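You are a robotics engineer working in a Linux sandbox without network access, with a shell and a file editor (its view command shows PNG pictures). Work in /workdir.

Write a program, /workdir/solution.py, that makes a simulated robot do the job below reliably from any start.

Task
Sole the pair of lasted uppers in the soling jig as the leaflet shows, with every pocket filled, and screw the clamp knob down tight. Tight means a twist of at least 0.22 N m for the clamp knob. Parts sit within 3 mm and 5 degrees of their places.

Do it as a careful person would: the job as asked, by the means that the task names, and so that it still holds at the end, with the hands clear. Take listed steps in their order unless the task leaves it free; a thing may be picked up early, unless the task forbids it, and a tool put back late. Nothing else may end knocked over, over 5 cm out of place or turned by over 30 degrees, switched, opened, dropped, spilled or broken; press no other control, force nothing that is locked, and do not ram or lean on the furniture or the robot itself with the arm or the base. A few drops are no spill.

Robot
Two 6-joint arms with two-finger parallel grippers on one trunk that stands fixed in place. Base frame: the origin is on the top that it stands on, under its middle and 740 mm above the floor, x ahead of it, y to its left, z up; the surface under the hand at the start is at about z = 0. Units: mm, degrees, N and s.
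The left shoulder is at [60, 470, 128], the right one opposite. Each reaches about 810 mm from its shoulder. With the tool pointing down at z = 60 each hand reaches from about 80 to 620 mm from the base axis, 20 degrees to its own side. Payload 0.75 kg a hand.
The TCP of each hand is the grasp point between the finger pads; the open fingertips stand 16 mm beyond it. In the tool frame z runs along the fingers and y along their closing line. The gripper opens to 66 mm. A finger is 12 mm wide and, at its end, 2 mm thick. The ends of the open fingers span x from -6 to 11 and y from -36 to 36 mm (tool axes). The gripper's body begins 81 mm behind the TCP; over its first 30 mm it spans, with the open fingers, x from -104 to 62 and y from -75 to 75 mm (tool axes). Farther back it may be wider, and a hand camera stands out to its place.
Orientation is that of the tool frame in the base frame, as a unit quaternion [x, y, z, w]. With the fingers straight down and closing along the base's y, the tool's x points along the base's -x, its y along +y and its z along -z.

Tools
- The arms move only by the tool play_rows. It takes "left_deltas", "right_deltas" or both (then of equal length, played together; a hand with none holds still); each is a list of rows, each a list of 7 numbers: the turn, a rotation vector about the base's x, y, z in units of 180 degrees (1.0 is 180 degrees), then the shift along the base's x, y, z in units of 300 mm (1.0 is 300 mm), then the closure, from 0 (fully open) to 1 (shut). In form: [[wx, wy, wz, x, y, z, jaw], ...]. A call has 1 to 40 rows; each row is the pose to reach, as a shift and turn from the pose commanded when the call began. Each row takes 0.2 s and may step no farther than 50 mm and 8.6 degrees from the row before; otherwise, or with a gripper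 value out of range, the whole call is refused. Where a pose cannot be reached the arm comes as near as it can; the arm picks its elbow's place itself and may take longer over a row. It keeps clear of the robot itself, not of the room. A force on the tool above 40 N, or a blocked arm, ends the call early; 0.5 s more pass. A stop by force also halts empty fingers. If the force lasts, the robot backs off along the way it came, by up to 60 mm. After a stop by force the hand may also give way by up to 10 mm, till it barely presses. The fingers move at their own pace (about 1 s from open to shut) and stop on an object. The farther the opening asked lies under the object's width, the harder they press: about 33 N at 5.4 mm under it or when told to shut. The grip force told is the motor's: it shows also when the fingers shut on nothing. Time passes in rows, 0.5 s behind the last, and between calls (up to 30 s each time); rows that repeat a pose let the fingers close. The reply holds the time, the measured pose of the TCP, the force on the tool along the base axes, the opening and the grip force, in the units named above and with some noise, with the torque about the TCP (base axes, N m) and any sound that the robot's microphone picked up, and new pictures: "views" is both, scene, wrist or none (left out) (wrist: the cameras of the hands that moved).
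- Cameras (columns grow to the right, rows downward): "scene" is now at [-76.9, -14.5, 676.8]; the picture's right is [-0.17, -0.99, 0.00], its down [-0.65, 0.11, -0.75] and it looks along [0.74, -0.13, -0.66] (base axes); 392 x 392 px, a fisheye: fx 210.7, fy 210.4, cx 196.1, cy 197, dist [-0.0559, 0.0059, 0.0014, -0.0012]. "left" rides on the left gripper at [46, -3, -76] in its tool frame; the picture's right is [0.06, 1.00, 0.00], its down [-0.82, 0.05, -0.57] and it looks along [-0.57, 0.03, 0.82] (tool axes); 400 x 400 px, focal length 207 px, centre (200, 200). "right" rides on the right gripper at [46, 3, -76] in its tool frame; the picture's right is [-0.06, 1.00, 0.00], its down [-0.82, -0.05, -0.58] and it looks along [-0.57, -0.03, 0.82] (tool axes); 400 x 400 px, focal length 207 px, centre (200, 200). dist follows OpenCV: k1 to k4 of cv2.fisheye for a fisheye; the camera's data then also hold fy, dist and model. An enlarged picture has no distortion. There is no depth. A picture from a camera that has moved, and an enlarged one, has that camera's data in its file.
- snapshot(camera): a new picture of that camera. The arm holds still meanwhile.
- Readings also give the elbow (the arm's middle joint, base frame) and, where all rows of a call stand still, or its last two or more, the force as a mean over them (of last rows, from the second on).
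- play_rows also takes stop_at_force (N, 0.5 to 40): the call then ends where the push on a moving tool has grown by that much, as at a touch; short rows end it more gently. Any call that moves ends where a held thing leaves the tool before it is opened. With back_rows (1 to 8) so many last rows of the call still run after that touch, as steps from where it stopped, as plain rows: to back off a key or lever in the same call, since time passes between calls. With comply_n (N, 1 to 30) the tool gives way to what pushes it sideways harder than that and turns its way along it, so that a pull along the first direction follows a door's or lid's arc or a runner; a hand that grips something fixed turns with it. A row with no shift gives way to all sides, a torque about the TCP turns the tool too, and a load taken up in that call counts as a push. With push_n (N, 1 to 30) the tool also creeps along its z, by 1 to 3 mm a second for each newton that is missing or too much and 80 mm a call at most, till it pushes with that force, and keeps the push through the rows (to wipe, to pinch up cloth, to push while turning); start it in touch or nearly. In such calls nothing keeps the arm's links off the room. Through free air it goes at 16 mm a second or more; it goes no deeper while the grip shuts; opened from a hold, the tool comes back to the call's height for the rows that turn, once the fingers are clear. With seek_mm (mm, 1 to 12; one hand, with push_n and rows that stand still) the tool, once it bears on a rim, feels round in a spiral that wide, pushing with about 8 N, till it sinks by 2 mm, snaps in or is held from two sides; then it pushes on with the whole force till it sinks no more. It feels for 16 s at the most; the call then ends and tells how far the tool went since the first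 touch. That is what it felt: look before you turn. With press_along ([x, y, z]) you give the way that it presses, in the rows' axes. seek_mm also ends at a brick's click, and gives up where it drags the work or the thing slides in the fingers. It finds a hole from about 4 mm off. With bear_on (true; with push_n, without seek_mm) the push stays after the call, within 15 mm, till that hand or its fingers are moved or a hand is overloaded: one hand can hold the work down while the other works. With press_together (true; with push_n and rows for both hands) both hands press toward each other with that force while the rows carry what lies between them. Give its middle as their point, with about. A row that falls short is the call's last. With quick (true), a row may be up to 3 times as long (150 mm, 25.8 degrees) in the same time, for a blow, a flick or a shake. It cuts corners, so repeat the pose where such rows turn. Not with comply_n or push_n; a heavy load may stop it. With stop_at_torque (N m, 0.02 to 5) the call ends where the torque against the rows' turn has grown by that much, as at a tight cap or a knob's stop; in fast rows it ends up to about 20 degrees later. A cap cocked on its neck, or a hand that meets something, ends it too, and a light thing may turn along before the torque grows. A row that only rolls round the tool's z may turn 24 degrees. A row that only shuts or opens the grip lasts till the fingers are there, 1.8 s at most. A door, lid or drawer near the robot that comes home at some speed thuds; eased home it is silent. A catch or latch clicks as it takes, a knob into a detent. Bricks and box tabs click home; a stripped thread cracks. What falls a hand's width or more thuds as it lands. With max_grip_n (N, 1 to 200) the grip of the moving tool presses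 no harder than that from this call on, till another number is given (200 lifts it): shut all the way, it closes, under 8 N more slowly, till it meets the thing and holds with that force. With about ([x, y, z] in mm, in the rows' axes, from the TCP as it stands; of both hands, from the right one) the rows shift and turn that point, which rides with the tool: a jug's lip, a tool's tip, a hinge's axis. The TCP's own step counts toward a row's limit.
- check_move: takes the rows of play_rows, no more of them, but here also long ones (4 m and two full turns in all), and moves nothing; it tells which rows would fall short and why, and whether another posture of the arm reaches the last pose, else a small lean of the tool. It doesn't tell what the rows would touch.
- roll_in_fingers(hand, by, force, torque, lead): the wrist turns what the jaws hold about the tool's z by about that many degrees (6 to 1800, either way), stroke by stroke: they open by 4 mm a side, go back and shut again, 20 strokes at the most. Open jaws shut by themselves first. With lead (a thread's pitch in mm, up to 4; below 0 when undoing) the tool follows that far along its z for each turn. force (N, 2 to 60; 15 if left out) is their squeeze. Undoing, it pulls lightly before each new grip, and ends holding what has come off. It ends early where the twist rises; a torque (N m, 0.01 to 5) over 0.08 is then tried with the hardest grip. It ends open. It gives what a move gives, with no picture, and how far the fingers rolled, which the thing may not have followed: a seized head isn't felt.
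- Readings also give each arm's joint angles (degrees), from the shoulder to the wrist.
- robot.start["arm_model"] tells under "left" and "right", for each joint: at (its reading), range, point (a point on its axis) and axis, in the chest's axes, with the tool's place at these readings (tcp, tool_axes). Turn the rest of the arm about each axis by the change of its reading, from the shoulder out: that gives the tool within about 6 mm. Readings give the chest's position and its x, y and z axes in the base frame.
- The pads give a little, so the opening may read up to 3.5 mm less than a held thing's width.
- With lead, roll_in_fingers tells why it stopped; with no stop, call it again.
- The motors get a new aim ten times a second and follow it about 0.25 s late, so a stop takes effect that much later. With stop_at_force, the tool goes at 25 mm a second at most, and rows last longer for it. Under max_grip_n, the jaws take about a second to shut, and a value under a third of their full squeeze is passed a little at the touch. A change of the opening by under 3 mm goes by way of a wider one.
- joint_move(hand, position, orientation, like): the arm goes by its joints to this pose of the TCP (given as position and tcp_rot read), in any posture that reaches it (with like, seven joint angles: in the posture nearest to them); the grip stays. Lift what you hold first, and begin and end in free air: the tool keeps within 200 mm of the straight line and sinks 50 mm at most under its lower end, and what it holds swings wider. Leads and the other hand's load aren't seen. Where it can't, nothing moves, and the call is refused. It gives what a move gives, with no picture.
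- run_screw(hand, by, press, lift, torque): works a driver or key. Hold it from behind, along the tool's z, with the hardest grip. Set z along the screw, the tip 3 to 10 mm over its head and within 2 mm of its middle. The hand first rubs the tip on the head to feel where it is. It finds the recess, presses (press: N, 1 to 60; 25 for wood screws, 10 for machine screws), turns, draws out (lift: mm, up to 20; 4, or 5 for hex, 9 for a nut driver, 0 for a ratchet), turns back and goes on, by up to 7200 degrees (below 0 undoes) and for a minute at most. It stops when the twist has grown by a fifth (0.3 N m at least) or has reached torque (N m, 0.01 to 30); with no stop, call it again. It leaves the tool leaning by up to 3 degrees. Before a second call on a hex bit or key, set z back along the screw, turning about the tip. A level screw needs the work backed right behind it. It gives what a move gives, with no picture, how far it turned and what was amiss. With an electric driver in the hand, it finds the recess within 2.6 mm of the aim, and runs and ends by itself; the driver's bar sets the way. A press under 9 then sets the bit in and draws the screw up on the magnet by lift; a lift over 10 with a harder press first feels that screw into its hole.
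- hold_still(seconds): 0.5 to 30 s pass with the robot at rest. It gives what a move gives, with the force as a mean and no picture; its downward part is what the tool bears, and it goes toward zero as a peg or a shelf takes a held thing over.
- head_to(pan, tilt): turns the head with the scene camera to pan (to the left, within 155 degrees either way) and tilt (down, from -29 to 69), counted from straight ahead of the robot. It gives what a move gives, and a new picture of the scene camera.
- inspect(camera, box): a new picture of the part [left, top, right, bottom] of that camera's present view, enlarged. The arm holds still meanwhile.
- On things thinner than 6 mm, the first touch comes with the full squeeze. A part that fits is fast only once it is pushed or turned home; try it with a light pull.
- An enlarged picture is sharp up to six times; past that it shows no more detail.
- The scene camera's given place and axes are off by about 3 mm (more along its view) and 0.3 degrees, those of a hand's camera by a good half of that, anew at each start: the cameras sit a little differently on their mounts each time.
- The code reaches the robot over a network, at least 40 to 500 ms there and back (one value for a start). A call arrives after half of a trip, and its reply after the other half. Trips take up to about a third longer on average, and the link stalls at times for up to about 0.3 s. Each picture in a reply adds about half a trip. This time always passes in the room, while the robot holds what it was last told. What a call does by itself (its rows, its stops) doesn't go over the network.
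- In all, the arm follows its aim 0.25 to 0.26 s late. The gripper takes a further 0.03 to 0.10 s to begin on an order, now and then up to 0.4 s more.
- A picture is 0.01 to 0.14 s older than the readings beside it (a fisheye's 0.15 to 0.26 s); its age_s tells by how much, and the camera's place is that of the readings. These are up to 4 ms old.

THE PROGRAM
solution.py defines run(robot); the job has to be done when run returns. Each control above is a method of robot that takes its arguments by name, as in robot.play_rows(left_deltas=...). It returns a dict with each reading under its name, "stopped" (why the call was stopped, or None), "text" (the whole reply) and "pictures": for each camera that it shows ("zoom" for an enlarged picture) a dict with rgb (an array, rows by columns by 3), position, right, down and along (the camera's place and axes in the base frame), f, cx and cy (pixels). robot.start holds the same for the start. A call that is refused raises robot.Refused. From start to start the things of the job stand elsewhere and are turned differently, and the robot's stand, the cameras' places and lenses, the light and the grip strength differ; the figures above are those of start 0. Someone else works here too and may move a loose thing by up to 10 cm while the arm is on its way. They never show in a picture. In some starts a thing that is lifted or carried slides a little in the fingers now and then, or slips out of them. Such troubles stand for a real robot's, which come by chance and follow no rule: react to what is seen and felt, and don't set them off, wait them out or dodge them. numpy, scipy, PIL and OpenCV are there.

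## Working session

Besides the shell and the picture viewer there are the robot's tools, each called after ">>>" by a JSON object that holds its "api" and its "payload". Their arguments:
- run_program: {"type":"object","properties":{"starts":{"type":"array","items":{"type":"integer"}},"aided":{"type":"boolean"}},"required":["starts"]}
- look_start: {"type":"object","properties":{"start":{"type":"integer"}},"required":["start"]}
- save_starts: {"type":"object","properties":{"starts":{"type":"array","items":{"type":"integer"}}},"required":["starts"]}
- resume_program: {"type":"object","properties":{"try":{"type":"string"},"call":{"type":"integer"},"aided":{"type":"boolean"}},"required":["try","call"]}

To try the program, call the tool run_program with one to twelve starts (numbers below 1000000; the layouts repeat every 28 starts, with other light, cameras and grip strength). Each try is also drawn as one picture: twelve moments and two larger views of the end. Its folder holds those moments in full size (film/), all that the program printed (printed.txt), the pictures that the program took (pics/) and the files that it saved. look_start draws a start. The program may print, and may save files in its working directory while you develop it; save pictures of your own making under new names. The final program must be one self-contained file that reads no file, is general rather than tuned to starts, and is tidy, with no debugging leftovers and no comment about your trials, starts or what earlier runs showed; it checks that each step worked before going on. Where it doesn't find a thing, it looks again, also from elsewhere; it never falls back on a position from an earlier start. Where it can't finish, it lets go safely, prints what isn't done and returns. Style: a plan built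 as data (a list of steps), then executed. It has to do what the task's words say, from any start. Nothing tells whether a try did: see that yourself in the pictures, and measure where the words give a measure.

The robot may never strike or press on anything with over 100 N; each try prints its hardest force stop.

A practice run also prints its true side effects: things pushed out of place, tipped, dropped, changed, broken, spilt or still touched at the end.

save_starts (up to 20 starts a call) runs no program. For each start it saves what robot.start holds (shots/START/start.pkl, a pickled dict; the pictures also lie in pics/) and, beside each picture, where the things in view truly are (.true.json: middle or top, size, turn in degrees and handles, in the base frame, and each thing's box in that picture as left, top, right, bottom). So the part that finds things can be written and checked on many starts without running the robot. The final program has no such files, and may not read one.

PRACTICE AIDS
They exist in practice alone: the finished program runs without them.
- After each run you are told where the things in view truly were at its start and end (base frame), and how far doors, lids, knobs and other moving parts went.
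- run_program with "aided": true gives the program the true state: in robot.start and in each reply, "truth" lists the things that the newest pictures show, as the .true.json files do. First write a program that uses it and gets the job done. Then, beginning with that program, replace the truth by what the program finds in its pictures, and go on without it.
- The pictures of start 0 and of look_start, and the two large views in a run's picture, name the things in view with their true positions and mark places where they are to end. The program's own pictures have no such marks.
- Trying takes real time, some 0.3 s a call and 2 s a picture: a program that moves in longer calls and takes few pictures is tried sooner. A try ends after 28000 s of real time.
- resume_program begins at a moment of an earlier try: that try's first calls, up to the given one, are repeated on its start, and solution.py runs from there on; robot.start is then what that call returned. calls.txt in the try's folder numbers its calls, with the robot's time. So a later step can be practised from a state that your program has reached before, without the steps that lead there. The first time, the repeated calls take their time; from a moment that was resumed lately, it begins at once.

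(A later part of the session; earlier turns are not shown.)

```bash
cd /workdir && cat src/c_arm.py src/d_shapes.py
```

```text
# ---------------------------------------------------------------- the arms

SIDES = {'left': 1, 'right': -1}
DOWN = turn('y', 180)
FULL_GAP = 66.0
CAMERA_MOUNT = {'left': twist([46.78, -2.82, -75.81, -28.09, -26.41, 83.66]),
                'right': twist([46.60, 2.91, -76.05, -26.84, -28.53, 90.24])}


def closure_for(gap):
    return float(np.clip(1 - gap / FULL_GAP, 0, 1))


class Trouble(Exception):
    """A step did not go as it should."""


class Arm:
    """One arm: its kinematics, the estimate of its errors, and moves that make up for joint friction."""

    UPPER_ARM, BEND, FOREARM, HAND = 305.85, 11.23, 300.0, 199.8
    SAG = np.array([0.0, 0.175, 0.13, 0.6, 0.4, 0.0])
    FRICTION = np.array([0.11, 1.12, 0.25, 0.14, 0.15, 0.17])
    ERROR_SPREAD = [1.5, 1.0, 1.0, 4.0, 4.0, 4.0, 9.0, 5.0, 5.0, 0.5, 0.5, 0.3, 0.06, 0.06, 0.4, 0.4]
    MOUNT_SPREAD = [1.2, 1.2, 3.0, 0.2, 0.2, 0.2]
    DRIFT_SPREAD = [0.4, 0.4, 0.4, 0.08, 0.08, 0.08]

    def __init__(self, robot, side, belief):
        self.robot, self.side, self.belief = robot, side, belief
        model = robot.start['arm_model'][side]
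        self.shoulder = np.array(model['point'][1]) + np.round(robot.start['chest position'])
        self.sense = np.array([-1, 1, 1, -1, 1, -1.0]) if model['axis'][0][2] < 0 else np.ones(6)
        self.limits = np.array(model['range'])[[0, 1, 3, 4, 5, 6]]
        self.groups = [side + ' errors', side + ' drift', side + ' mount']
        for group, spread in zip(self.groups, (self.ERROR_SPREAD, self.DRIFT_SPREAD, self.MOUNT_SPREAD)):
            belief.reset(group, spread)
        self.heading, self.bias = np.zeros(6), np.zeros(6)
        self.closure, self.synced = 0.0, False
        self.read(robot.start)
        self.aim = self.last_look = self.joints
        self.told_mount = inv(self.forward(self.joints)) @ View(robot.start['pictures'][side]).given

    # kinematics

    def frames(self, joints):
        """The elbow, the wrist and the tool, without errors."""
        q = joints * self.sense
        waist = pose(self.shoulder) @ turn('z', q[0])
        elbow = waist @ turn('y', q[1] + self.BEND) @ shift(z=self.UPPER_ARM)
        wrist = elbow @ turn('y', q[2] - self.BEND) @ shift(z=self.FOREARM) @ turn('z', q[3])
        return elbow, wrist, wrist @ turn('y', q[4]) @ turn('z', q[5]) @ shift(z=self.HAND)

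    def forward(self, joints):
        return self.frames(joints)[2]

    def inverse(self, T):
        wrist = T[:3, 3] - T[:3, 2] * self.HAND - self.shoulder
        far, a, b = norm(wrist), self.UPPER_ARM, self.FOREARM
        if not 60 < far < a + b - 0.5:
            return None
        waist = np.degrees(np.arctan2(wrist[1], wrist[0]))
        slope = np.degrees(np.arctan2(norm(wrist[:2]), wrist[2]))
        upper = slope - np.degrees(np.arccos((a * a + far * far - b * b) / (2 * a * far)))
        fore = slope + np.degrees(np.arccos((b * b + far * far - a * a) / (2 * b * far)))
        M = (turn('z', waist) @ turn('y', fore)).T[:3, :3] @ T[:3, :3]
        hand = np.degrees([np.arctan2(M[1, 2], M[0, 2]), np.arccos(np.clip(M[2, 2], -1, 1)), np.arctan2(M[2, 1], -M[2, 0])])
        return np.r_[waist, upper - self.BEND, fore - upper + self.BEND, hand] * self.sense

    def gravity(self, joints):
        """Roughly the torque (N m) that the arm's weight puts on each joint."""
        elbow, wrist, tool = self.frames(joints)
        e, w = elbow[:3, 3], wrist[:3, 3]
        hand = w + 80 * tool[:3, 2]
        levers = [0.52 * (e - self.shoulder) + 0.7 * ((e + w) / 2 - self.shoulder) + 0.9 * (hand - self.shoulder),
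                  0.35 * (w - e) + 0.9 * (hand - e), 0.9 * (hand - w), 0.9 * (hand - w)]
        axes = [elbow[:3, 1], elbow[:3, 1], wrist[:3, 2], wrist[:3, 1]]
        torques = [9.81e-3 * (lever[0] * axis[1] - lever[1] * axis[0]) for lever, axis in zip(levers, axes)]
        return np.r_[0, torques, 0] * self.sense

    def _errors(self, joints, values):
        errors = values[self.groups[0]]
        offsets = errors[:6] + np.r_[0, errors[12:], 0] * self.gravity(joints)
        return offsets, pose(self.shoulder) @ twist(errors[6:12]) @ pose(-self.shoulder), twist(values[self.groups[1]])

    def pose(self, values=None, joints=None):
        """Where the tool truly is, as far as known."""
        joints = self.joints if joints is None else joints
        offsets, base, drift = self._errors(joints, values or self.belief)
        return base @ self.forward(joints + offsets) @ drift

    def mount(self, values=None):
        return CAMERA_MOUNT[self.side] @ twist((values or self.belief)[self.groups[2]])

    def solve(self, T):
        """The joint readings that truly put the tool at T, or None."""
        _, base, drift = self._errors(self.joints, self.belief)
        joints = self.inverse(inv(base) @ T @ inv(drift))
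        return None if joints is None else joints - self._errors(joints, self.belief)[0]

    def slack(self, joints):
        """How many degrees these joints keep from their limits and from a straight elbow or wrist."""
        if joints is None:
            return -99.0
        inside = np.minimum(joints - self.limits[:, 0], self.limits[:, 1] - joints).min()
        return min(inside - 4, joints[2] - self.BEND - 10, joints[4] - 10, 100 - abs(joints[3]))

    # readings

    def read(self, reply):
        side = self.side
        joints = np.array(reply[side + '_joint angles'])[[0, 1, 3, 4, 5, 6]]
        told = pose(reply[side + '_position'], Rotation.from_quat(reply[side + '_tcp_rot']).as_matrix())
        weights = 1 / np.array([0.12, 0.12, 0.12, 0.1, 0.1, 0.1])
        miss = [untwist(inv(told) @ self.forward(joints + step)) * weights for step in np.vstack([np.zeros(6), np.eye(6) * 0.1])]
        J = (np.array(miss[1:]) - miss[0]).T / 0.1
        self.joints = joints - np.linalg.solve(J.T @ J + np.eye(6) / 0.05 ** 2, J.T @ miss[0])
        self.gap, self.grip = reply[side + '_finger_gap'], reply[side + '_finger_force']
        self.force = np.array(reply.get(side + '_mean force', reply[side + '_wrist_force']))
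        self.twist = -np.dot(reply[side + '_torque'], told[:3, 2])
        self.reply = reply

    # moves

    def _aims(self, path):
        """What to command so that the joints follow this path in spite of sag and friction."""
        before, aims = self.joints, []
        for joints in path:
            moving = np.abs(joints - before) > 0.12
            self.heading = np.where(moving, np.sign(joints - before), self.heading)
            before = np.where(moving, joints, before)
            aims.append(joints - self._lag(joints))
        return aims

    def _lag(self, joints):
        return self.SAG * self.gravity(joints) - self.FRICTION * self.heading + self.bias

    def _steps(self, before, aim):
        """Joint aims from before (left out) to aim, close enough together for rows."""
        step = untwist(inv(self.forward(before)) @ self.forward(aim))
        if norm(step[:3]) < 48 and norm(step[3:]) < 8.3 and np.abs(aim - before).max() < 30:
            return [aim]
        return self._steps(before, (before + aim) / 2) + self._steps((before + aim) / 2, aim)

    def _rows(self, aims):
        start = self.forward(self.aim)
        rows = [[*(untwist(T @ inv(start))[3:] / 180), *((T - start)[:3, 3] / 300), self.closure] for T in map(self.forward, aims)]
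        return {self.side + '_deltas': np.array(rows).tolist()}

    def barred(self, T):
        """Whether the robot keeps the tool from coming to T, as too near to its own body."""
        for post, far in ((self.shoulder[:2], 235), (np.zeros(2), 150)):
            if norm(post - T[:2, 3]) < far:
                joints = self.solve(shift(*(3 * unit(post - T[:2, 3])), -2) @ T)
                return 'no clear posture' in self.robot.check_move(**self._rows([joints - self._lag(joints)]))['text']
        return False

    def send(self, aims, **options):
        """Play joint aims as rows."""
        aims = [step for before, aim in zip([self.aim] + aims, aims) for step in self._steps(before, aim)]
        for first in range(0, len(aims), 40):
            chunk = aims[first:first + 40]
            self.read(self.robot.play_rows(**self._rows(chunk), **options))
            self.aim = chunk[-1]
            if self.reply['stopped'] or norm((self.forward(self.joints) - self.forward(self.aim))[:3, 3]) > 45:
                self.aim, self.synced = self.joints, False
                raise Trouble('the move ended early: ' + str(self.reply['stopped'] or 'the arm fell short'))

    def follow(self, path, learn=True, **options):
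        """Go through these joint readings."""
        self.send(self._aims(path), **options)
        if learn:
            self.bias += np.clip(0.5 * (self.joints - self.aim - self._lag(self.joints)), -0.3, 0.3)

    def jump(self, joints):
        """Go by the joints, in free air; this also makes the commanded pose known."""
        aim = self._aims([joints])[0]
        T = self.forward(aim)
        like = np.insert(aim, 2, 0.0).tolist()
        self.read(self.robot.joint_move(hand=self.side, position=T[:3, 3].tolist(), like=like,
                                        orientation=Rotation.from_matrix(T[:3, :3]).as_quat().tolist()))
        self.aim, self.synced = aim, True

    def line(self, goal, step=25.0, start=None):
        """The joints along the straight way to a true pose."""
        start = self.pose() if start is None else start
        way, spin = goal[:3, 3] - start[:3, 3], untwist(goal @ inv(start))[3:]
        count = int(max(norm(way) / step, norm(spin) / 6)) + 1
        shares = np.arange(1, count + 1) / count
        path = [self.solve(pose(start[:3, 3] + s * way, (twist([0, 0, 0, *(s * spin)]) @ start)[:3, :3])) for s in shares]
        if min(map(self.slack, path)) < -4:
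            raise Trouble('the pose is out of reach')
        return path

    def go(self, goal, step=25.0, **options):
        self.follow(self.line(goal, step), **options)

    def settle(self, goal, across=0.6, upright=1.5, tries=6):
        """Creep toward a true pose till the tool is that near to it."""
        for _ in range(tries):
            miss = self.pose()[:3, 3] - goal[:3, 3]
            if norm(miss[:2]) <= across and abs(miss[2]) <= upright:
                break
            self.go(goal, 4.0)

    def wiggle_in(self, above, inside, home, radius, push):
        """Sink from above to home while the waist and the wrist sway the tool in small circles, widest till inside.

        Then press down by so many mm of command, and ease off again.
        """
        lead, sinking, rest = self.line(above, 3.0), self.line(inside, 1.1 / radius, above), self.line(home, 1.5, inside)
        path = np.array(lead + sinking + rest + rest[-1:])
        here = self.forward(sinking[0])[:2, 3]
        J = np.array([self.forward(sinking[0] + step)[:2, 3] - here for step in 0.1 * np.eye(6)]).T / 0.1
        free_joints = np.diag([1, 0, 0, 0.3, 1, 0])
        sway = free_joints @ J.T @ inv(J @ free_joints @ J.T)
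        for k in range(len(sinking) + len(rest) - 1):
            size, phase = min(1.0, (k + 1) / 4) if k < len(sinking) else 0.5, k * 2 * np.pi / 6
            path[len(lead) + k] += size * (radius * sway @ [np.cos(phase), np.sin(phase)] + np.eye(6)[5] * 0.7 * np.sin(0.7 * phase))
        aims = self._aims(path)
        inward = 0.26 * unit(self.shoulder[:2] - home[:2, 3])
        down = self.solve(shift(*inward, -1) @ home) - rest[-1]
        self.send([*aims, *(aims[-1] + down * push * share for share in (0.5, 1, 1, 1, 0.5, 0) if push)])

    def roll(self, degrees, pace, **options):
        """Turn the last joint alone, clockwise as seen along the tool."""
        count = int(abs(degrees) / pace + 0.99)
        self.send([self.aim + np.eye(6)[5] * self.sense * degrees * (k + 1) / count for k in range(count)], **options)

    def set_gap(self, gap):
        self.closure = closure_for(gap)
        self.send([self.aim])

    # pictures

    def view(self):
        """A picture of the hand's camera."""
        view = View(self.robot.snapshot(camera=self.side)['pictures'][self.side])
        joints = self.inverse(view.given @ inv(self.told_mount))
        if joints is not None and np.abs(wrap(joints - self.joints)).max() < 1:
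            self.joints = self.joints + wrap(joints - self.joints)
        self.belief.fade(self.groups[1], np.exp(-norm(self.joints - self.last_look) / 40), self.DRIFT_SPREAD)
        self.last_look = self.joints
        return view

    def camera(self, values=None):
        return self.pose(values) @ self.mount(values)


# ---------------------------------------------------------------- the hand, the jig and the parts

def look_of(*rgb):
    """The colour weighting that is blind to every shade of this colour, and rises toward grey."""
    colour = unit(np.array(rgb, float))
    look = 1 - colour.sum() * colour
    return tuple(look / np.abs(look).max())


def tint_of(*rgb):
    """The colour weighting that is blind to every grey, and rises away from this colour."""
    look = np.mean(rgb) - np.array(rgb, float)
    return tuple(look / np.abs(look).max())


DARK, BRIGHT = (1 / 3, 1 / 3, 1 / 3), (-1 / 3, -1 / 3, -1 / 3)
BLUE, TEAL, GREEN, MAGENTA = (50, 95, 190), (50, 185, 145), (50, 145, 70), (165, 82, 115)
YELLOW, ORANGE, RED, PINK = (215, 180, 45), (230, 125, 40), (185, 52, 42), (215, 135, 130)

FINGERTIP = np.array([[8.4, 0.0, 17.7], [-1.3, 0.0, 16.3]])
FINGER_EDGE = np.array([[14.04, 14.82, -12], [8.41, 0.48, 17.67], [-1.23, -0.07, 16.27], [-21.52, 5.53, -40]])
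FINGER_BLADE = np.vstack([FINGERTIP, FINGERTIP + [0, 2, 0], [[-26, 6, -52], [-26, 26, -52], [18, 4, -37], [18, 24, -37]]])
FINGER_ROOT = np.array([[x, y, z] for x, z in ((18, -37), (27, -43), (29, -54), (18, -80), (-26, -52), (-22, -80))
                        for y in (4.5, 27)])
FINGERS = {side: Shape(2.0).line((FINGER_EDGE * [1, side, 1])[::side], DARK, closed=False)
           .solid(np.maximum(FINGER_BLADE, [-99, 2.9, -99]) * [1, side, 1]).solid(FINGER_ROOT * [1, side, 1]) for side in (-1, 1)}
FINGER_SKIN = np.vstack([skin(FINGER_BLADE, 2.5), skin(FINGER_ROOT, 6)])
BODY_SKIN = np.vstack([skin(prism(outline, low, high), 7) for outline, low, high in (
    (rectangle(46, 152), -105, -71), (rectangle(42, 24, 43), -100, -63),
    (rectangle(84, 46, -63), -140, -90), (circle(38, 8), -235, -105))])


def hand_points(gap):
    """Points on the hand, in the tool frame."""
    finger = FINGER_SKIN + [0, gap / 2, 0]
    return np.vstack([finger, finger * [1, -1, 1], BODY_SKIN])


Grip = namedtuple('Grip', 'x y yaw width tips cost')
ROUGH = 3.4  # a grip that costs this much or more only serves to move a part about the table
Colour = namedtuple('Colour', 'hue saturation brightness relief', defaults=[0])


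class Kind:
    """One sort of thing, in its own frame with z = 0 at its underside.

    shapes, sunk: what the cameras see of it, free and in its place.  blocks: (outline, height), the room that it takes.
    grips: where the fingertips may close on it.  turns: the turns about z that leave it the same.
    colour and patch: the tint, relative to the table's, and the (outline, height) that it is found by.
    """

    def __init__(self, name, shapes, blocks, grips=(), turns=(0,), colour=None, patch=None):
        self.name, self.shapes, self.blocks, self.grips, self.turns = name, shapes, blocks, grips, turns
        self.colour, self.patch, self.sunk = colour, patch or blocks[0], shapes
        self.middle = np.r_[(self.patch[0].min(0) + self.patch[0].max(0)) / 2, 0]
        self.height = max(height for _, height in blocks)
        self.length = np.ptp(blocks[0][0], axis=0).max()
        self.skews = (0, -20, 20) if turns == HALF_TURN and self.length < 50 else (0,)
        if grips:
            self.skin, self.feet = skin(prism(blocks[0][0], 0, 3), 7), skin(prism(grown(blocks[0][0], -3), 0, 0.1), 4)


ANY_TURN, HALF_TURN = tuple(range(0, 360, 15)), (0, 180)

PLATE_TOP = 12.0
STUD_X, STUD_RADIUS, STUD_TOP = -41.4, 3.8, 151.7
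HEEL_ARC = np.array([[-59.6, 86.0], [-66.8, 83.5], [-75.2, 78.0], [-80.9, 69.5], [-82.0, 62.2],
                     [-80.8, 54.8], [-76.1, 47.2], [-67.9, 41.4], [-59.8, 38.2]])
TOE_ARC = np.array([[58.6, 26.8], [68.4, 29.1], [77.0, 33.8], [83.0, 40.3], [86.2, 47.8], [86.7, 55.4],
                    [85.9, 62.2], [82.3, 69.7], [75.5, 77.0], [69.1, 81.3], [61.2, 85.4]])
LETTERS = {'left': [[10.9, 69.5], [-10.7, 69.4], [-11.1, 53.2], [-7.3, 53.4], [-7.3, 65.1], [10.9, 65.1]],
           'right': [[9.2, -54.2], [-9.0, -54.1], [-9.3, -57.9], [-2.1, -57.9], [-2.7, -62.8], [-9.0, -66.8], [-10.5, -72.5],
                     [-2.0, -66.5], [1.0, -69.5], [4.6, -70.3], [7.8, -68.7], [9.6, -64.5]]}
LEFT_SOLE = np.array([
    [-77.0, -6.7], [-73.0, -11.8], [-66.3, -16.5], [-54.7, -19.9], [-43.0, -22.2], [-30.2, -23.6], [-16.4, -25.1],
    [-2.4, -26.6], [11.6, -28.0], [25.6, -29.2], [38.9, -30.0], [48.6, -30.1], [58.8, -29.0], [66.8, -26.0],
    [72.9, -21.9], [76.7, -17.0], [78.5, -11.6], [78.7, -5.1], [77.1, 1.5], [73.0, 7.4], [65.2, 13.6], [54.2, 19.2],
    [42.6, 23.4], [30.7, 26.8], [20.5, 28.1], [11.2, 27.8], [-1.9, 26.5], [-15.8, 25.0], [-29.6, 23.5], [-42.0, 22.0],
    [-53.2, 19.7], [-64.9, 16.7], [-72.7, 11.8], [-76.7, 6.9], [-78.3, 2.2], [-78.3, -1.9]])
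SOLE_WIDTHS = ((-25, 48.5), (-12, 50.9), (0, 53.3), (12, 55.7))
OUTSOLE_FLOOR, MIDSOLE_BED, POCKET_DEPTH = 3.0, 17.0, 10.0
ROUND_POCKETS, LIGHT_POCKET, SHANK_POCKET = ((-53.1, -0.1), (40.15, 7.95), (40.15, -13.95)), (-27.45, -0.1), (5.0, -0.1)
NECK, NECK_TOP, CAP_SEAT = (-43.7, -1.05), 81.7, 75.0
UPPER_LINES = ([[-16.7, 17.3, 44.4], [-13.4, 13.2, 49.2], [-9.0, 7.8, 54.7], [-7.2, -0.2, 57.0],
                [-8.4, -8.4, 55.2], [-11.8, -13.3, 51.1], [-15.4, -17.9, 46.8]],
               [[-1.1, -18.4, 41.7], [2.4, -13.7, 45.6], [5.0, -8.3, 48.9], [5.9, -0.3, 50.4],
                [4.7, 7.4, 48.6], [0.3, 15.8, 43.0], [-4.1, 18.1, 39.6]],
               [[50.1, -25.1, 11.6], [61.6, -21.5, 13.8], [68.8, -15.8, 14.7], [71.1, -8.6, 14.6],
                [69.6, -0.7, 14.0], [63.2, 5.8, 14.5], [52.6, 13.0, 13.1]])
BAR_SEAT, THREAD_START = 125.0, 145.0


def jig_kind():
    arcs, plate, stud = Shape(), Shape(-1.0), Shape()
    outline = rectangle(207.7, 248.1)
    blocks = [(outline, PLATE_TOP), (circle(STUD_RADIUS + 1, 12, STUD_X), STUD_TOP + 2)]
    for middle in (HEEL_ARC, TOE_ARC, mirrored(HEEL_ARC), mirrored(TOE_ARC)):
        along = unit(np.gradient(middle, axis=0))
        out = np.c_[along[:, 1], -along[:, 0]]
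        blocks.append((np.vstack([middle + 4.2 * out, (middle - 4.2 * out)[::-1]]), PLATE_TOP + 6))
        for k in range(len(middle) - 1):
            m, n = middle[k:k + 2], out[k:k + 2]
            arcs.piece(np.vstack([prism(m + 4.16 * n, PLATE_TOP, PLATE_TOP + 5.86), prism(m - 4.16 * n, PLATE_TOP, PLATE_TOP + 4.16),
                                  at_height(m - 2.46 * n, PLATE_TOP + 5.86)]), look_of(*BLUE), group='arcs')
    plate.line(at_height(outline, PLATE_TOP), DARK, True, 0.5).solid(prism(outline, -5, PLATE_TOP))
    for x, y in rectangle(188, 228):
        plate.piece(prism(circle(4.83, 6, x, y), PLATE_TOP, PLATE_TOP + 1.5), DARK)
    for letter in LETTERS.values():
        plate.line(at_height(letter, PLATE_TOP), DARK)
    rod = prism(circle(STUD_RADIUS, 16, STUD_X), PLATE_TOP, STUD_TOP)
    return Kind('jig', [arcs, plate, stud.piece(rod, DARK, True).solid(rod)], blocks)


def leaflet_kind(lean=0.53):
    """The leaflet leans back from its lower edge, whose middle is its origin."""
    corners = np.array([[262 * lean, 210, 264], [0, 210, 2], [0, -210, 2], [262 * lean, -210, 264]])
    sheet = Shape().line(corners, BRIGHT, closed=False).solid(np.vstack([corners, corners + [20, 0, 0]]))
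    steps = [(rectangle(196 - z * lean, 424, 97 + z * lean / 2), z + 10) for z in range(0, 260, 10)]
    return Kind('leaflet', [sheet], steps)


def sided(side, points):
    return np.array(points, float) if side == 'left' else mirrored(points)


def sole_grips(extra, tips, rim, floor):
    """Across the whole sole or, where there is no room beside it, on its rim."""
    across = [Grip(x, 0, yaw, width + extra, tips, abs(x) / 25) for x, width in SOLE_WIDTHS for yaw in HALF_TURN]
    edge = (dict(SOLE_WIDTHS)[0] + extra - rim) / 2
    return across + [Grip(0, sign * edge, yaw + 5.5 * sign, rim, floor + 0.8, 9) for sign in (-1, 1) for yaw in HALF_TURN]


def sole_edge(side, margin, z):
    return at_height(sided(side, grown(LEFT_SOLE, margin)), z)


def outsole_kind(side):
    outline, inner = (sole_edge(side, margin, 0)[:, :2] for margin in (1.4, -1.58))
    letter = np.array(LETTERS[side])
    letter = 0.47 * (letter - (letter.min(0) + letter.max(0)) / 2) - [2.3, 0.4]
    shape = Shape(0.5).piece(np.vstack([sole_edge(side, 2.0, 3.0), sole_edge(side, 1.38, 8.6)]), look_of(*MAGENTA), weight=0.6)
    shape.piece(np.vstack([sole_edge(side, 1.38, 3.0), sole_edge(side, 1.3, 8.9)]), tint_of(*MAGENTA), weight=0.6)
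    shape.line(at_height(inner, 7.0), DARK, weight=0.3).line(at_height(letter, 3.95), BRIGHT, weight=2).solid(prism(outline, -1.5, 7))
    return Kind(side + ' outsole', [shape], [(outline, OUTSOLE_FLOOR), (band(outline, inner), 9)], sole_grips(2.8, 2.5, 2.9, OUTSOLE_FLOOR),
                colour=Colour(28, 0.22, (-1.6, 0.2)), patch=(outline, 6))


def midsole_kind(side):
    outline, inner = (sole_edge(side, margin, 0)[:, :2] for margin in (0.9, -2.66))
    shape = Shape(-0.3)
    for pocket in [circle(9.5, 20, *centre) for centre in ROUND_POCKETS] + [rectangle(18.9, 26.8, *LIGHT_POCKET),
                                                                            rectangle(35.0, 15.3, *SHANK_POCKET)]:
        shape.line(at_height(sided(side, pocket), 17.3), DARK)
    shape.line(at_height(inner, 21.2), DARK, weight=0.3).line(sole_edge(side, -0.5, 23.9), BRIGHT, weight=0.4)
    shape.solid(prism(outline, -1, MIDSOLE_BED - 1.2))
    return Kind(side + ' midsole', [shape], [(outline, MIDSOLE_BED), (band(outline, inner), 23)], sole_grips(2.6, 13, 3.5, MIDSOLE_BED),
                colour=Colour(None, 0.3, (-0.9, 2.0), 0.04), patch=(outline, 18))


def upper_kind(side):
    centre = np.multiply(NECK, [1, SIDES[side]])
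    base, neck = sided(side, grown(LEFT_SOLE, -4)), oval(38.8, 18.6, 2.71) + centre
    peg = np.vstack([prism(neck, 50, NECK_TOP - 1.5), at_height(grown(neck, -1.5), NECK_TOP)])
    ring, angle = oval(49.9, 25.3, 2.28, -1.0, 16) + centre, np.arange(16) * np.pi / 8
    rise = 55.2 + 1.8 * np.cos(angle) + 5.4 * np.cos(2 * angle) - 0.4 * np.cos(3 * angle)
    collar = np.vstack([np.c_[grown(ring, 3.1 * c), rise + 3.1 * s] for c, s in circle(1.0, 12)[[-2, -1, 0, 1, 2, 3]]])
    *strap, toe = (sided(side, line) for line in UPPER_LINES)
    bulk = np.vstack([prism(base, 1, 10), toe, collar, *strap, [[-73, 0, 30], [-62, 14, 30], [-62, -14, 30]]])
    top = Shape(1).piece(peg, look_of(*TEAL), group='neck').piece(np.c_[grown(ring, -2.3), rise], tint_of(*TEAL), group='neck', weight=0.3).solid(peg)
    body = Shape(1).piece(collar, tint_of(*PINK), weight=0.5).line(toe, DARK, closed=False).solid(bulk - [0, 0, 4])
    body.piece(prism(base, 1, 8), DARK, True, 'body', 0.5).piece(bulk, DARK, group='body', weight=0)
    for edge in strap:
        body.line(edge, BRIGHT, closed=False)
    blocks = [(base, 24), (oval(120, 48, 3, -16), 42), (oval(84, 38, 3, -34), 58), (grown(ring, 3), 64), (neck, NECK_TOP)]
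    return Kind('lasted ' + side + ' upper', [top, body], blocks, [Grip(*centre, yaw, 18.5, 67, 0) for yaw in HALF_TURN],
                colour=Colour(-173, 0.5, (-1.6, 0.4)), patch=(grown(neck, 3), 75))


def block_kind(name, outline, height, bevel, rgb, colour, turns, tips, hole=0.0):
    """A part that is one bevelled prism, held across its middle."""
    body = bevelled(outline, height, bevel)
    shape = Shape(0.3).piece(body, look_of(*rgb) if rgb else DARK).solid(body)
    if rgb:
        shape.piece(body, tint_of(*rgb), weight=0.5)
    if hole:
        shape.line(at_height(circle(hole), height - 0.5), DARK)
    length, width = np.ptp(outline, axis=0)
    grips = [Grip(0, 0, 0, width, tips, 0)]
    if length > FULL_GAP:
        grips += [Grip(x, 0, 0, width, tips, ROUGH + abs(x) / 25) for x in (-50, -25, 25, 50)]
    elif turns == HALF_TURN:
        grips.append(Grip(0, 0, 90, length, tips, 0 if length < 40 else ROUGH))
    if height == POCKET_DEPTH:
        grips += [grip._replace(tips=height, cost=ROUGH + 3) for grip in grips]
    kind = Kind(name, [shape], [(outline, height)], grips, turns, colour)
    if height == POCKET_DEPTH:
        kind.sunk = [Shape().line(at_height(grown(outline, -bevel / 4), height - bevel / 2), look_of(*rgb))]
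    return kind


JIG, LEAFLET = jig_kind(), leaflet_kind()
OUTSOLE, MIDSOLE, UPPER = ({side: make(side) for side in SIDES} for make in (outsole_kind, midsole_kind, upper_kind))
SHANK = block_kind('arch shank', rectangle(33.8, 13.9), 10, 0.45, BLUE, Colour(124, 0.45, (-2, 0.3)), HALF_TURN, 5)
LIGHT = block_kind('heel light', rectangle(17.8, 25.7), 10, 0.7, GREEN, Colour(-143, 0.35, (-2, 0.3)), HALF_TURN, 5)
PAD = block_kind('cushion pad', circle(8.93), 10, 1.0, ORANGE, Colour(-57, 0.45, (-1.5, 0.4)), ANY_TURN, 5)
CAP = block_kind('press cap', oval(48.6, 28.3, 2.67), 18, 1.0, RED, Colour(-5, 0.5, (-2, 0.2)), HALF_TURN, 5)
BAR = block_kind('press bar', rectangle(155.5, 27.6), 12, 0.3, YELLOW, Colour(-84, 0.55, (-1.2, 0.6)), HALF_TURN, 2.5, 4.7)
KNOB = block_kind('clamp knob', circle(18), 18, 1.0, None, Colour(None, 0.4, (-4, -0.55)), ANY_TURN, 5, 4.4)
```

```bash
cd /workdir && cat src/e_scene.py src/f_plan.py
```

```text
# ---------------------------------------------------------------- where things are

class Thing:
    """Something in the scene. It rides on its parent (an arm or another thing), or lies on the table."""

    def __init__(self, belief, name, kind):
        self.belief, self.name, self.kind = belief, name, kind
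        self.parent, self.known, self.done, self.unsure, self.width = None, False, False, False, 0.0

    def put(self, T, spread, parent=None, pivot=np.eye(4)):
        """Take it to be at T in its parent's frame, give or take the spread about the pivot."""
        self.parent, self.known, self.before, self.after = parent, True, T @ pivot, inv(pivot)
        self.belief.reset(self.name, spread)

    def local(self, values=None):
        return self.before @ twist((values or self.belief)[self.name]) @ self.after

    def pose(self, values=None):
        return self.local(values) if self.parent is None else self.parent.pose(values) @ self.local(values)

    def middle(self):
        return carry(self.pose(), self.kind.middle)

    def shapes(self):
        return self.kind.sunk if self.done else self.kind.shapes

    def lineage(self):
        return [self] + (self.parent.lineage() if isinstance(self.parent, Thing) else [])

    def loosen(self, spread):
        self.belief.loosen(self.name, spread)


def lying(across, yaw):
    """The spread of something that lies flat."""
    return [across, across, 0.1, 0.05, 0.05, yaw]


def free(along, about):
    return [along] * 3 + [about] * 3


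class Ground:
    """The height of everything on the table, and the same widened by several margins."""

    CORNER, SIZE = np.array([-200, -850]), np.array([1100, 1700])
    MARGINS = (0, 1, 2, 3, 4, 6, 8, 11, 15)

    def __init__(self, blocks):
        level = np.zeros(self.SIZE, np.uint8)
        for outline, height in sorted(blocks, key=lambda block: block[1]):
            corners = np.round((outline - self.CORNER)[:, ::-1] * 8).astype(np.int32)
            cv2.fillPoly(level, [corners], int(np.clip(height, 0, 255)), shift=3)
        levels = [level]
        for step in np.diff(self.MARGINS):
            shape = cv2.MORPH_RECT if len(levels) == 2 else cv2.MORPH_ELLIPSE
            levels.append(cv2.dilate(levels[-1], cv2.getStructuringElement(shape, (2 * step + 1,) * 2)))
        self.levels = np.dstack(levels)

    def under(self, points):
        i, j = np.clip(np.round(points[:, :2] - self.CORNER).astype(int), 0, self.SIZE - 1).T
        return self.levels[i, j]

    def room(self, points):
        """The widest margin that all these points keep; -1 if one of them strikes something."""
        clear = np.all(self.under(points) <= np.minimum(points[:, 2:], 254), 0).sum()
        return self.MARGINS[clear - 1] if clear else -1

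    def resting(self, kind, T):
        """How a kind comes to lie if it is let down over the flat pose T."""
        heights = self.under(carry(T, kind.feet))[:, 0].astype(float)
        if not heights.any():
            return T
        plane = np.c_[kind.feet[:, :2], np.ones(len(heights))]
        ahead, aside, height = linprog([0, 0, 1], -plane, -heights, bounds=[(-0.5, 0.5), (-0.5, 0.5), (0, None)]).x
        return T @ twist([0, 0, height, *np.degrees(np.arctan([aside, -ahead])), 0])

    def landing(self, kind, eye, x, y, yaw):
        """The lowest resting pose of a kind whose patch shows, from the eye, as if it lay on the table at x, y."""
        for lift in (*range(0, 40, 4), *range(40, 160, 12)):
            xy = eye[:2] + ([x, y] - eye[:2]) * (1 - lift / (eye[2] - kind.patch[1]))
            T = self.resting(kind, flat(*xy, 0, yaw) @ shift(*-kind.middle))
            if carry(T, kind.middle)[2] <= lift + 2:
                break
        return T


class Overhead:
    """Pictures from one place, laid on the table's plane, in tints relative to the table's own."""

    STEP, CORNER, SIZE = 2.0, np.array([-60, -680]), (440, 680)

    def __init__(self, views, cameras, screens):
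        self.eye = cameras[0][:3, 3]
        points = at_height(self.CORNER + self.STEP * np.indices(self.SIZE).reshape(2, -1).T, 0)
        rgb, inside = np.zeros((*self.SIZE, 3), np.float32), np.zeros(self.SIZE)
        for view, camera in zip(views, cameras):
            seen = carry(inv(camera), points)
            pixels = view.pixels(seen).reshape(*self.SIZE, 2)
            depth = np.minimum(pixels, view.size - 1 - pixels).min(2) * (seen[:, 2] > 20).reshape(self.SIZE)
            better = depth > inside
            rgb[better], inside[better] = view.colours(pixels)[better], depth[better]
        valid = (inside > 0).astype(np.uint8)
        for points in screens:
            cv2.fillConvexPoly(valid, cv2.convexHull(self.cells(points)[:, ::-1].astype(np.int32)), 0)
        table = np.median(rgb[valid > 0], 0)
        tint = np.log((np.where(valid[..., None], rgb, table) + 8) / (table + 8))
        red, blue = tint[..., 0] - tint[..., 1], tint[..., 2] - tint[..., 1]
        self.hue, self.saturation = np.degrees(np.arctan2(blue, red)), np.hypot(red, blue)
        level = tint.mean(2)
        around = cv2.medianBlur(np.clip(128 + 100 * level, 0, 255).astype(np.uint8), 61) / 100 - 1.28
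        self.brightness = level - np.clip(around, -0.3, 0.3)
        slope = np.hypot(*np.gradient(cv2.GaussianBlur(level, (0, 0), 0.8)))
        self.relief = cv2.erode(cv2.dilate(slope, np.ones((7, 7))), np.ones((13, 13)))

    def cells(self, points):
        """Where points in the room show in the grid."""
        below = self.eye[:2] + (points[:, :2] - self.eye[:2]) * self.eye[2] / np.maximum(self.eye[2] - points[:, 2:], 20)
        return (below - self.CORNER) / self.STEP

    def places(self, kind, count):
        """The likeliest (x, y, yaw) for the patch of a kind's colour."""
        colour, (outline, height) = kind.colour, kind.patch
        mask = (self.brightness > colour.brightness[0]) & (self.brightness < colour.brightness[1]) & (self.relief >= colour.relief)
        if colour.hue is None:
            mask &= self.saturation < colour.saturation
        else:
            mask &= (self.saturation > colour.saturation) & (np.abs(wrap(self.hue - colour.hue)) < 20)
        nearer = 1 - height / self.eye[2]
        outline = (outline - kind.middle[:2]) / nearer / self.STEP
        half = int(norm(outline).max()) + 9
        yaws = [0] if kind.turns == ANY_TURN else range(0, 180, 12)
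        answers = []
        for yaw in yaws:
            inner = np.zeros((2 * half + 1,) * 2, np.float32)
            cv2.fillPoly(inner, [np.round(outline @ turn('z', -yaw)[:2, :2] + half)[:, ::-1].astype(np.int32)], 1)
            ring = cv2.dilate(inner, np.ones((15, 15))) - cv2.dilate(inner, np.ones((7, 7)))
            answers.append(cv2.filter2D(mask.astype(np.float32), -1, inner / inner.sum() - ring / ring.sum()))
        best, which = np.max(answers, 0), np.argmax(answers, 0)
        found = []
        while len(found) < count and best.max() > 0.12:
            i, j = np.unravel_index(best.argmax(), best.shape)
            xy = self.eye[:2] + (self.CORNER + self.STEP * np.array([i, j]) - self.eye[:2]) * nearer
            if abs(xy[1]) < np.interp(xy[0], [0, 60, 150, 220], [380, 380, 540, 640]) and norm(xy) > 55:
                found.append((*xy, yaws[which[i, j]]))
            cv2.circle(best, (int(j), int(i)), int(0.8 * (half - 9)) + 5, 0, -1)
        return found


def fisheye_pixels(picture, points):
    lens = np.array([[picture['f'], 0, picture['cx']], [0, picture['fy'], picture['cy']], [0, 0, 1.0]])
    seen = carry(inv(View(picture).given), points)[None]
    return cv2.fisheye.projectPoints(seen, np.zeros(3), np.zeros(3), lens, np.array(picture['dist'], float))[0][0]


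def in_sight(view, camera, thing):
    seen = carry(inv(camera) @ thing.pose(), thing.kind.shapes[0].points)
    pixels = view.pixels(seen)
    return np.any((seen[:, 2] > 20) & np.all((pixels > -30) & (pixels < view.size + 30), 1))


class Scene:
    """The jig, the leaflet and the parts, as the cameras find them."""

    WALL = 330.0

    def __init__(self, robot, belief, kinds):
        self.robot, self.belief = robot, belief
        self.jig, self.leaflet = Thing(belief, 'jig', JIG), Thing(belief, 'leaflet', LEAFLET)
        self.parts = [Thing(belief, f'{kind.name} {number}', kind) for number, kind in enumerate(kinds)]
        self.tilts = cycle((60, 57, 63))
        belief.reset('head', [3, 3, 4, 0.3, 0.3, 0.3])

    def things(self):
        return [thing for thing in [self.jig, self.leaflet] + self.parts if thing.known]

    def loose(self, kind=None):
        return [part for part in self.parts if not part.done and kind in (None, part.kind)]

    def missing(self):
        return [part for part in self.loose() if not part.known]

    def ground(self, without=None):
        blocks = [(circle(52), 20), (circle(36), 255), (rectangle(400, 1700, self.jig.pose()[0, 3] + self.WALL + 200), 255)]
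        for y in (-470, 470):
            blocks += [(circle(106, 16, 60, y)[1::2], 6), (circle(70, 16, 60, y), 170)]
        for thing in self.things():
            if thing is not without:
                T = thing.pose()
                blocks += [(carry(T, at_height(outline, 0))[:, :2], T[2, 3] + height + 0.3) for outline, height in thing.kind.blocks]
        return Ground(blocks)

    # from the head

    def tiles(self):
        """Enlarged pictures of the whole table."""
        picture = self.robot.head_to(pan=0, tilt=next(self.tilts))['pictures']['scene']
        views = []
        for x in (170, 520):
            for y in (-370, 0, 370):
                corners = fisheye_pixels(picture, at_height(rectangle(370, 390, x, y), 0))
                middle, half = (corners.min(0) + corners.max(0)) / 2, np.ptp(corners, axis=0).max() / 2
                box = [int(v) for v in (*(middle - half), *(middle + half))]
                views.append(View(self.robot.inspect(camera='scene', box=box)['pictures']['zoom']))
        return views

    @staticmethod
    def head_camera(view, values):
        return view.given @ twist(values['head'])

    def match(self, kind, views, camera_of, start, spread, search=0, reaches=(6, 3, 2)):
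        """Lay a kind on the edges near a flat pose: the pose found, and the fit."""
        backs = [inv(camera_of(view, self.belief)) for view in views]

        def layout_of(x):
            T = start @ flat(x[0], x[1], 0, x[2])
            return [(view, shape, back @ T, True) for view, back in zip(views, backs) for shape in kind.shapes]

        x, information = np.zeros(3), prior(spread)
        if search:
            x, _ = coarse_fit(layout_of, x, information + prior(1e3, 1e3, 0.1), search)
        fit = Fit(layout_of, x, information, reaches)
        return start @ flat(fit.x[0], fit.x[1], 0, fit.x[2]), fit

    def settle_in(self, thing, T, views, camera_of, groups):
        """Enter a thing that was found at T into the belief."""
        thing.put(T, lying(20, 10))
        self.belief.accept(self.belief.fit(groups + [thing.name], lambda values: [
            (view, shape, inv(camera_of(view, values)) @ thing.pose(values), True)
            for view in views for shape in thing.kind.shapes], (2,)))
        thing.loosen(lying(0.6, 0.2 if thing is self.jig else 1.5))

    def find_fixtures(self, views):
        def best(thing, views, starts, spread, search):
            found = [self.match(thing.kind, views, self.head_camera, start, spread, search, (10, 5, 3, 2)) for start in starts]
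            T, fit = max(found, key=lambda pair: np.dot(pair[1].scores, pair[1].counts))
            if fit.merit < 0.45:
                raise Trouble(f'the {thing.name} was not found')
            self.settle_in(thing, T, views, self.head_camera, [])

        best(self.jig, views[4:5], [flat(370, 0, 0, yaw) for yaw in range(-12, 13, 4)], [80, 80, 8], 120)
        behind = [self.jig.pose() @ shift(x, y) for x in (130, 142, 160) for y in range(-120, 121, 15)]
        best(self.leaflet, views[3:], behind, [30, 60, 4], 0)

    def screens(self):
        """Points round each of the things whose colours could be taken for a part's."""
        tall = [self.leaflet] + [part for part in self.loose() if part.known and part.kind.height > 50]
        arcs = [carry(self.jig.pose(), prism(outline, PLATE_TOP, top)) for outline, top in JIG.blocks[2:]]
        return arcs + [carry(thing.pose(), np.vstack([shape.points for shape in thing.kind.shapes])) for thing in tall]

    def find_parts(self, views, camera_of, groups):
        """Look for the missing parts, the tall ones first."""
        cameras = [camera_of(view, self.belief) for view in views]
        for tall in (True, False):
            batch = [part for part in self.missing() if (part.kind.height > 50) == tall]
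            overhead, ground, sightings = Overhead(views, cameras, self.screens()), self.ground(), []
            for kind in dict.fromkeys(part.kind for part in batch):
                for place in overhead.places(kind, sum(part.kind.colour == kind.colour for part in self.parts) + 2):
                    sightings.append((*self.sighting(kind, place, ground, views, cameras, camera_of), kind))
            for score, T, view, kind in sorted(sightings, key=lambda sighting: -sighting[0]):
                wanted = [part for part in batch if part.kind is kind and not part.known]
                eye, top = cameras[0][:3, 3], kind.middle + [0, 0, kind.patch[1]]
                rivals = [carry(part.pose(), part.kind.middle + [0, 0, part.kind.patch[1]]) for part in self.parts
                          if part.known and (not part.done or part.kind.colour == kind.colour)]
                if score > 0.5 and wanted and all(norm(np.cross(unit(carry(T, top) - eye), rival - eye)) > 9 for rival in rivals):
                    self.settle_in(wanted[0], T, [view], camera_of, groups)

    def sighting(self, kind, place, ground, views, cameras, camera_of):
        """How well a kind fits round a patch of its colour, its pose there, and the view that shows it."""
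        x, y, yaw = place
        centred = [np.abs(view.pixels(carry(inv(camera), [[x, y, kind.patch[1]]]))[0] - view.size / 2).max()
                   for view, camera in zip(views, cameras)]
        view, eye = views[np.argmin(centred)], cameras[0][:3, 3]
        extra = range(0, 360, 24) if kind.height > 50 else {1: HALF_TURN, 2: (0, 45, 90, 135)}.get(len(kind.turns), (0,))
        found = [self.match(kind, [view], camera_of, ground.landing(kind, eye, x, y, yaw + e), [8, 8, 12], 10) for e in extra]
        T, _ = max(found, key=lambda pair: pair[1].merit)
        found += [self.match(kind, [view], camera_of, T @ offset, [8, 8, 12])
                  for offset in (shift(), shift(x=-4), shift(x=4), shift(y=-3), shift(y=3))]
        T, fit = max(found, key=lambda pair: pair[1].merit)
        return fit.merit, T, view

    # from a hand

    def look(self, arm, view, focus, search=0, guesses=({},), reaches=(8, 4, 2), near=130):
        """Fit the things in focus, their neighbours and the fingers to a picture of the hand's camera.

        The fit has a score and a count of edge samples for each thing.
        """
        camera = arm.camera()
        others = [thing for thing in self.things() if thing not in focus and in_sight(view, camera, thing)]
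        centre = arm.pose()[:2, 3]
        tracked = focus + [thing for thing in others if thing is self.jig or
                           thing is not self.leaflet and norm(thing.pose()[:2, 3] - centre) < near]
        covers = [thing for thing in others if thing not in tracked]
        fingers = [(FINGERS[side], shift(y=side * arm.gap / 2)) for side in (-1, 1)]

        def layout_from(values):
            back, hand = inv(arm.camera(values)), inv(arm.mount(values))
            return ([(view, shape, T, thing in tracked) for thing in tracked + covers
                     for T in [back @ thing.pose(values)] for shape in thing.shapes()]
                    + [(view, shape, hand @ T, False) for shape, T in fingers])

        names = list(dict.fromkeys(member.name for thing in tracked for member in thing.lineage()))
        fit = self.belief.fit(arm.groups + names, layout_from, reaches, search, guesses)
        owners = np.array([number for number, thing in enumerate(tracked) for _ in thing.shapes()])
        counts, hits = (np.bincount(owners, weights) for weights in (fit.counts, np.multiply(fit.counts, fit.scores)))
        fit.count, fit.score = dict(zip(tracked, counts)), dict(zip(tracked, hits / np.maximum(counts, 1)))
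        return fit


# ---------------------------------------------------------------- choosing grips and ways

Grasp = namedtuple('Grasp', 'tool width cost')
Choice = namedtuple('Choice', 'cost arm grasp turn tool place_turn', defaults=[None] * 5)
NO_CHOICE = Choice(np.inf)
LEANS, CANTS = (0, -6, 6, -12, 12, -20, 20, -28, 28, -36, 36), (0, -8, 8, -15, 15, -22, 22)


@cache
def grasps(kind):
    """The tool poses, in a kind's own frame, that it can be held with: leaning about the closing line, or canted across it."""
    result = []
    for grip, lean, cant in product(kind.grips, LEANS, CANTS[:1] if kind.turns == ANY_TURN else CANTS):
        drop = grip.width * np.tan(np.radians(abs(cant)))
        lower_tip = min(grip.tips, kind.height - 2.2 - drop)
        if lower_tip >= 2.0:
            R = turn('z', grip.yaw) @ DOWN @ turn('x', cant) @ turn('y', lean)
            tips = carry(R, FINGERTIP)
            tool = shift(grip.x, grip.y, lower_tip + drop / 2) @ shift(*-tips.mean(0)[:2], -tips[:, 2].min()) @ R
            result.append(Grasp(tool, grip.width, grip.cost + (lean / 15) ** 2 + (ROUGH + (cant / 10) ** 2 if cant else 0)))
    return result


def station_cost(arm, ground, points, T, rise):
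    """How awkward it is for the tool to come down to T from that much higher."""
    slack = arm.slack(arm.solve(T))
    if slack < 0:
        return np.inf
    room = ground.room(carry(T, points))
    if room < 0:
        return np.inf
    slack = min(slack, arm.slack(arm.solve(shift(z=rise) @ T)))
    return 12 / (1 + room) + 20 / (4 + slack) if slack >= 0 else np.inf


def by_cost(choices):
    return sorted((choice for choice in choices if choice.cost < np.inf), key=lambda choice: choice.cost)


def stations(holds, ground, kind, T, rise=30, skews=(0,)):
    """The ways in which these holds (arm, grasp) fit a part at T. Fingers that come askew square the part as they close."""
    found = []
    for arm, grasp in holds:
        points = hand_points(grasp.width + 5)
        for angle, skew in product(kind.turns, skews):
            tool = T @ turn('z', angle + skew) @ grasp.tool
            found.append(Choice(grasp.cost + abs(skew) / 5 + station_cost(arm, ground, points, tool, rise), arm, grasp, angle + skew, tool))
    return by_cost(found)


def pairings(picks, places):
    """The ways to pick a part up with a hold that also serves to put it down."""
    best = {(place.arm, id(place.grasp)): place for place in reversed(places)}
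    pairs = ((pick, best.get((pick.arm, id(pick.grasp)), NO_CHOICE)) for pick in picks)
    return by_cost(pick._replace(cost=pick.cost + place.cost - pick.grasp.cost, place_turn=place.turn) for pick, place in pairs)


def permitted(choices):
    return (choice for choice in choices if not choice.arm.barred(choice.tool))


def holds_in(choices):
    return list({(choice.arm, id(choice.grasp)): (choice.arm, choice.grasp) for choice in choices}.values())


def free_spots(ground, kind, near):
    """Some poses near a point at which a part can lie on the table with room all round."""
    grid = sorted(((x, y) for x in range(185, 440, 30) for y in range(-420, 421, 30)
                   if np.hypot(x - 60, abs(y) - 470) > 240), key=lambda p: norm(np.subtract(p, near)))
    yaws = [0] if kind.turns == ANY_TURN else range(0, 360 // len(kind.turns), 45)
    margin = skin(prism(grown(kind.blocks[0][0], 6), 1, 3), 6)
    spots = (flat(x, y, 0, yaw) for x, y in grid for yaw in yaws)
    return list(islice((spot for spot in spots if ground.room(carry(spot, margin)) >= 11), 12 * len(yaws)))


def relay(holds, ground, part, places):
    """The best way to move a part to a free spot from which it can be put in its place: (cost, choice, spot)."""
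    kind, best = part.kind, (np.inf, None, None)
    picks = list(islice(permitted(stations(holds, ground, kind, part.pose(), skews=kind.skews)), 4))
    if picks and places:
        for spot in free_spots(ground, kind, (200, (picks[0].arm.shoulder[1] + places[0].arm.shoulder[1]) * 0.3)):
            first = pairings(picks, stations(holds_in(picks), ground, kind, spot))
            second = pairings(stations(holds_in(places)[:4], ground, kind, spot), places)
            if first and second and first[0].cost + second[0].cost < best[0]:
                best = first[0].cost + second[0].cost, first[0], spot
    return best


def raised(arm, T, height, pull=0.0):
    """The joints for the tool at least this high above T, drawn toward the shoulder as far as it takes."""
    toward = np.r_[unit(arm.shoulder[:2] - T[:2, 3]), 0]
    for extra in range(0, 200, 10):
        joints = arm.solve(shift(*(toward * (pull + extra))) @ shift(z=max(0.0, height - T[2, 3])) @ T)
        if arm.slack(joints) >= -2:
            return joints
    return None


def between(arm, a, b):
    """Evenly spaced joints from a (left out) to b."""
    tools = [arm.forward(a + (b - a) * share) for share in np.linspace(0, 1, 7)]
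    steps = np.array([untwist(inv(one) @ other) for one, other in zip(tools, tools[1:])])
    count = int(6 * max(norm(steps[:, :3]).max() / 38, norm(steps[:, 3:]).max() / 7)) + 1
    return [a + (b - a) * (k + 1) / count for k in range(count)]


def route(arm, ground, points, goal):
    """The lowest way to these joints on which the points (tool frame) keep clear of everything."""
    start, end = arm.pose(), arm.pose(joints=goal)
    ends = [carry(T, points[::40]) for T in (start, end)]
    best, lowest = (-np.inf, None), min(start[2, 3], end[2, 3])
    ways = [(height, pull) for height in (0, 90, 120, 150, 180, 215, 250, 300) for pull in (0, 70, 150) if not 0 < height < lowest]
    for height, pull in sorted(ways, key=lambda way: way[0] + way[1]):
        corners = [arm.joints, raised(arm, start, height, pull), raised(arm, end, height, pull), goal]
        if any(corner is None for corner in corners):
            continue
        path = [joints for a, b in zip(corners, corners[1:]) if norm(a - b) > 0.3 for joints in between(arm, a, b) + [b]] or [goal]
        spare = 0.0
        for a, b in zip([arm.joints] + path, path):
            for share in (0.33, 0.67, 1.0):
                T = arm.pose(joints=a + (b - a) * share)
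                away = min(norm(carry(T, points[::40]) - there).max() for there in ends)
                need = np.clip((away - 12) / 4, 0, 15)
                if need:
                    spare = min(spare, ground.room(carry(shift(z=-need) @ T, points)) - min(need, 11))
            if spare <= best[0]:
                break
        if spare > -1:
            return path
        best = max(best, (spare, path), key=lambda entry: entry[0])
    if best[0] < -7:
        raise Trouble('there is no clear way')
    return best[1]
```

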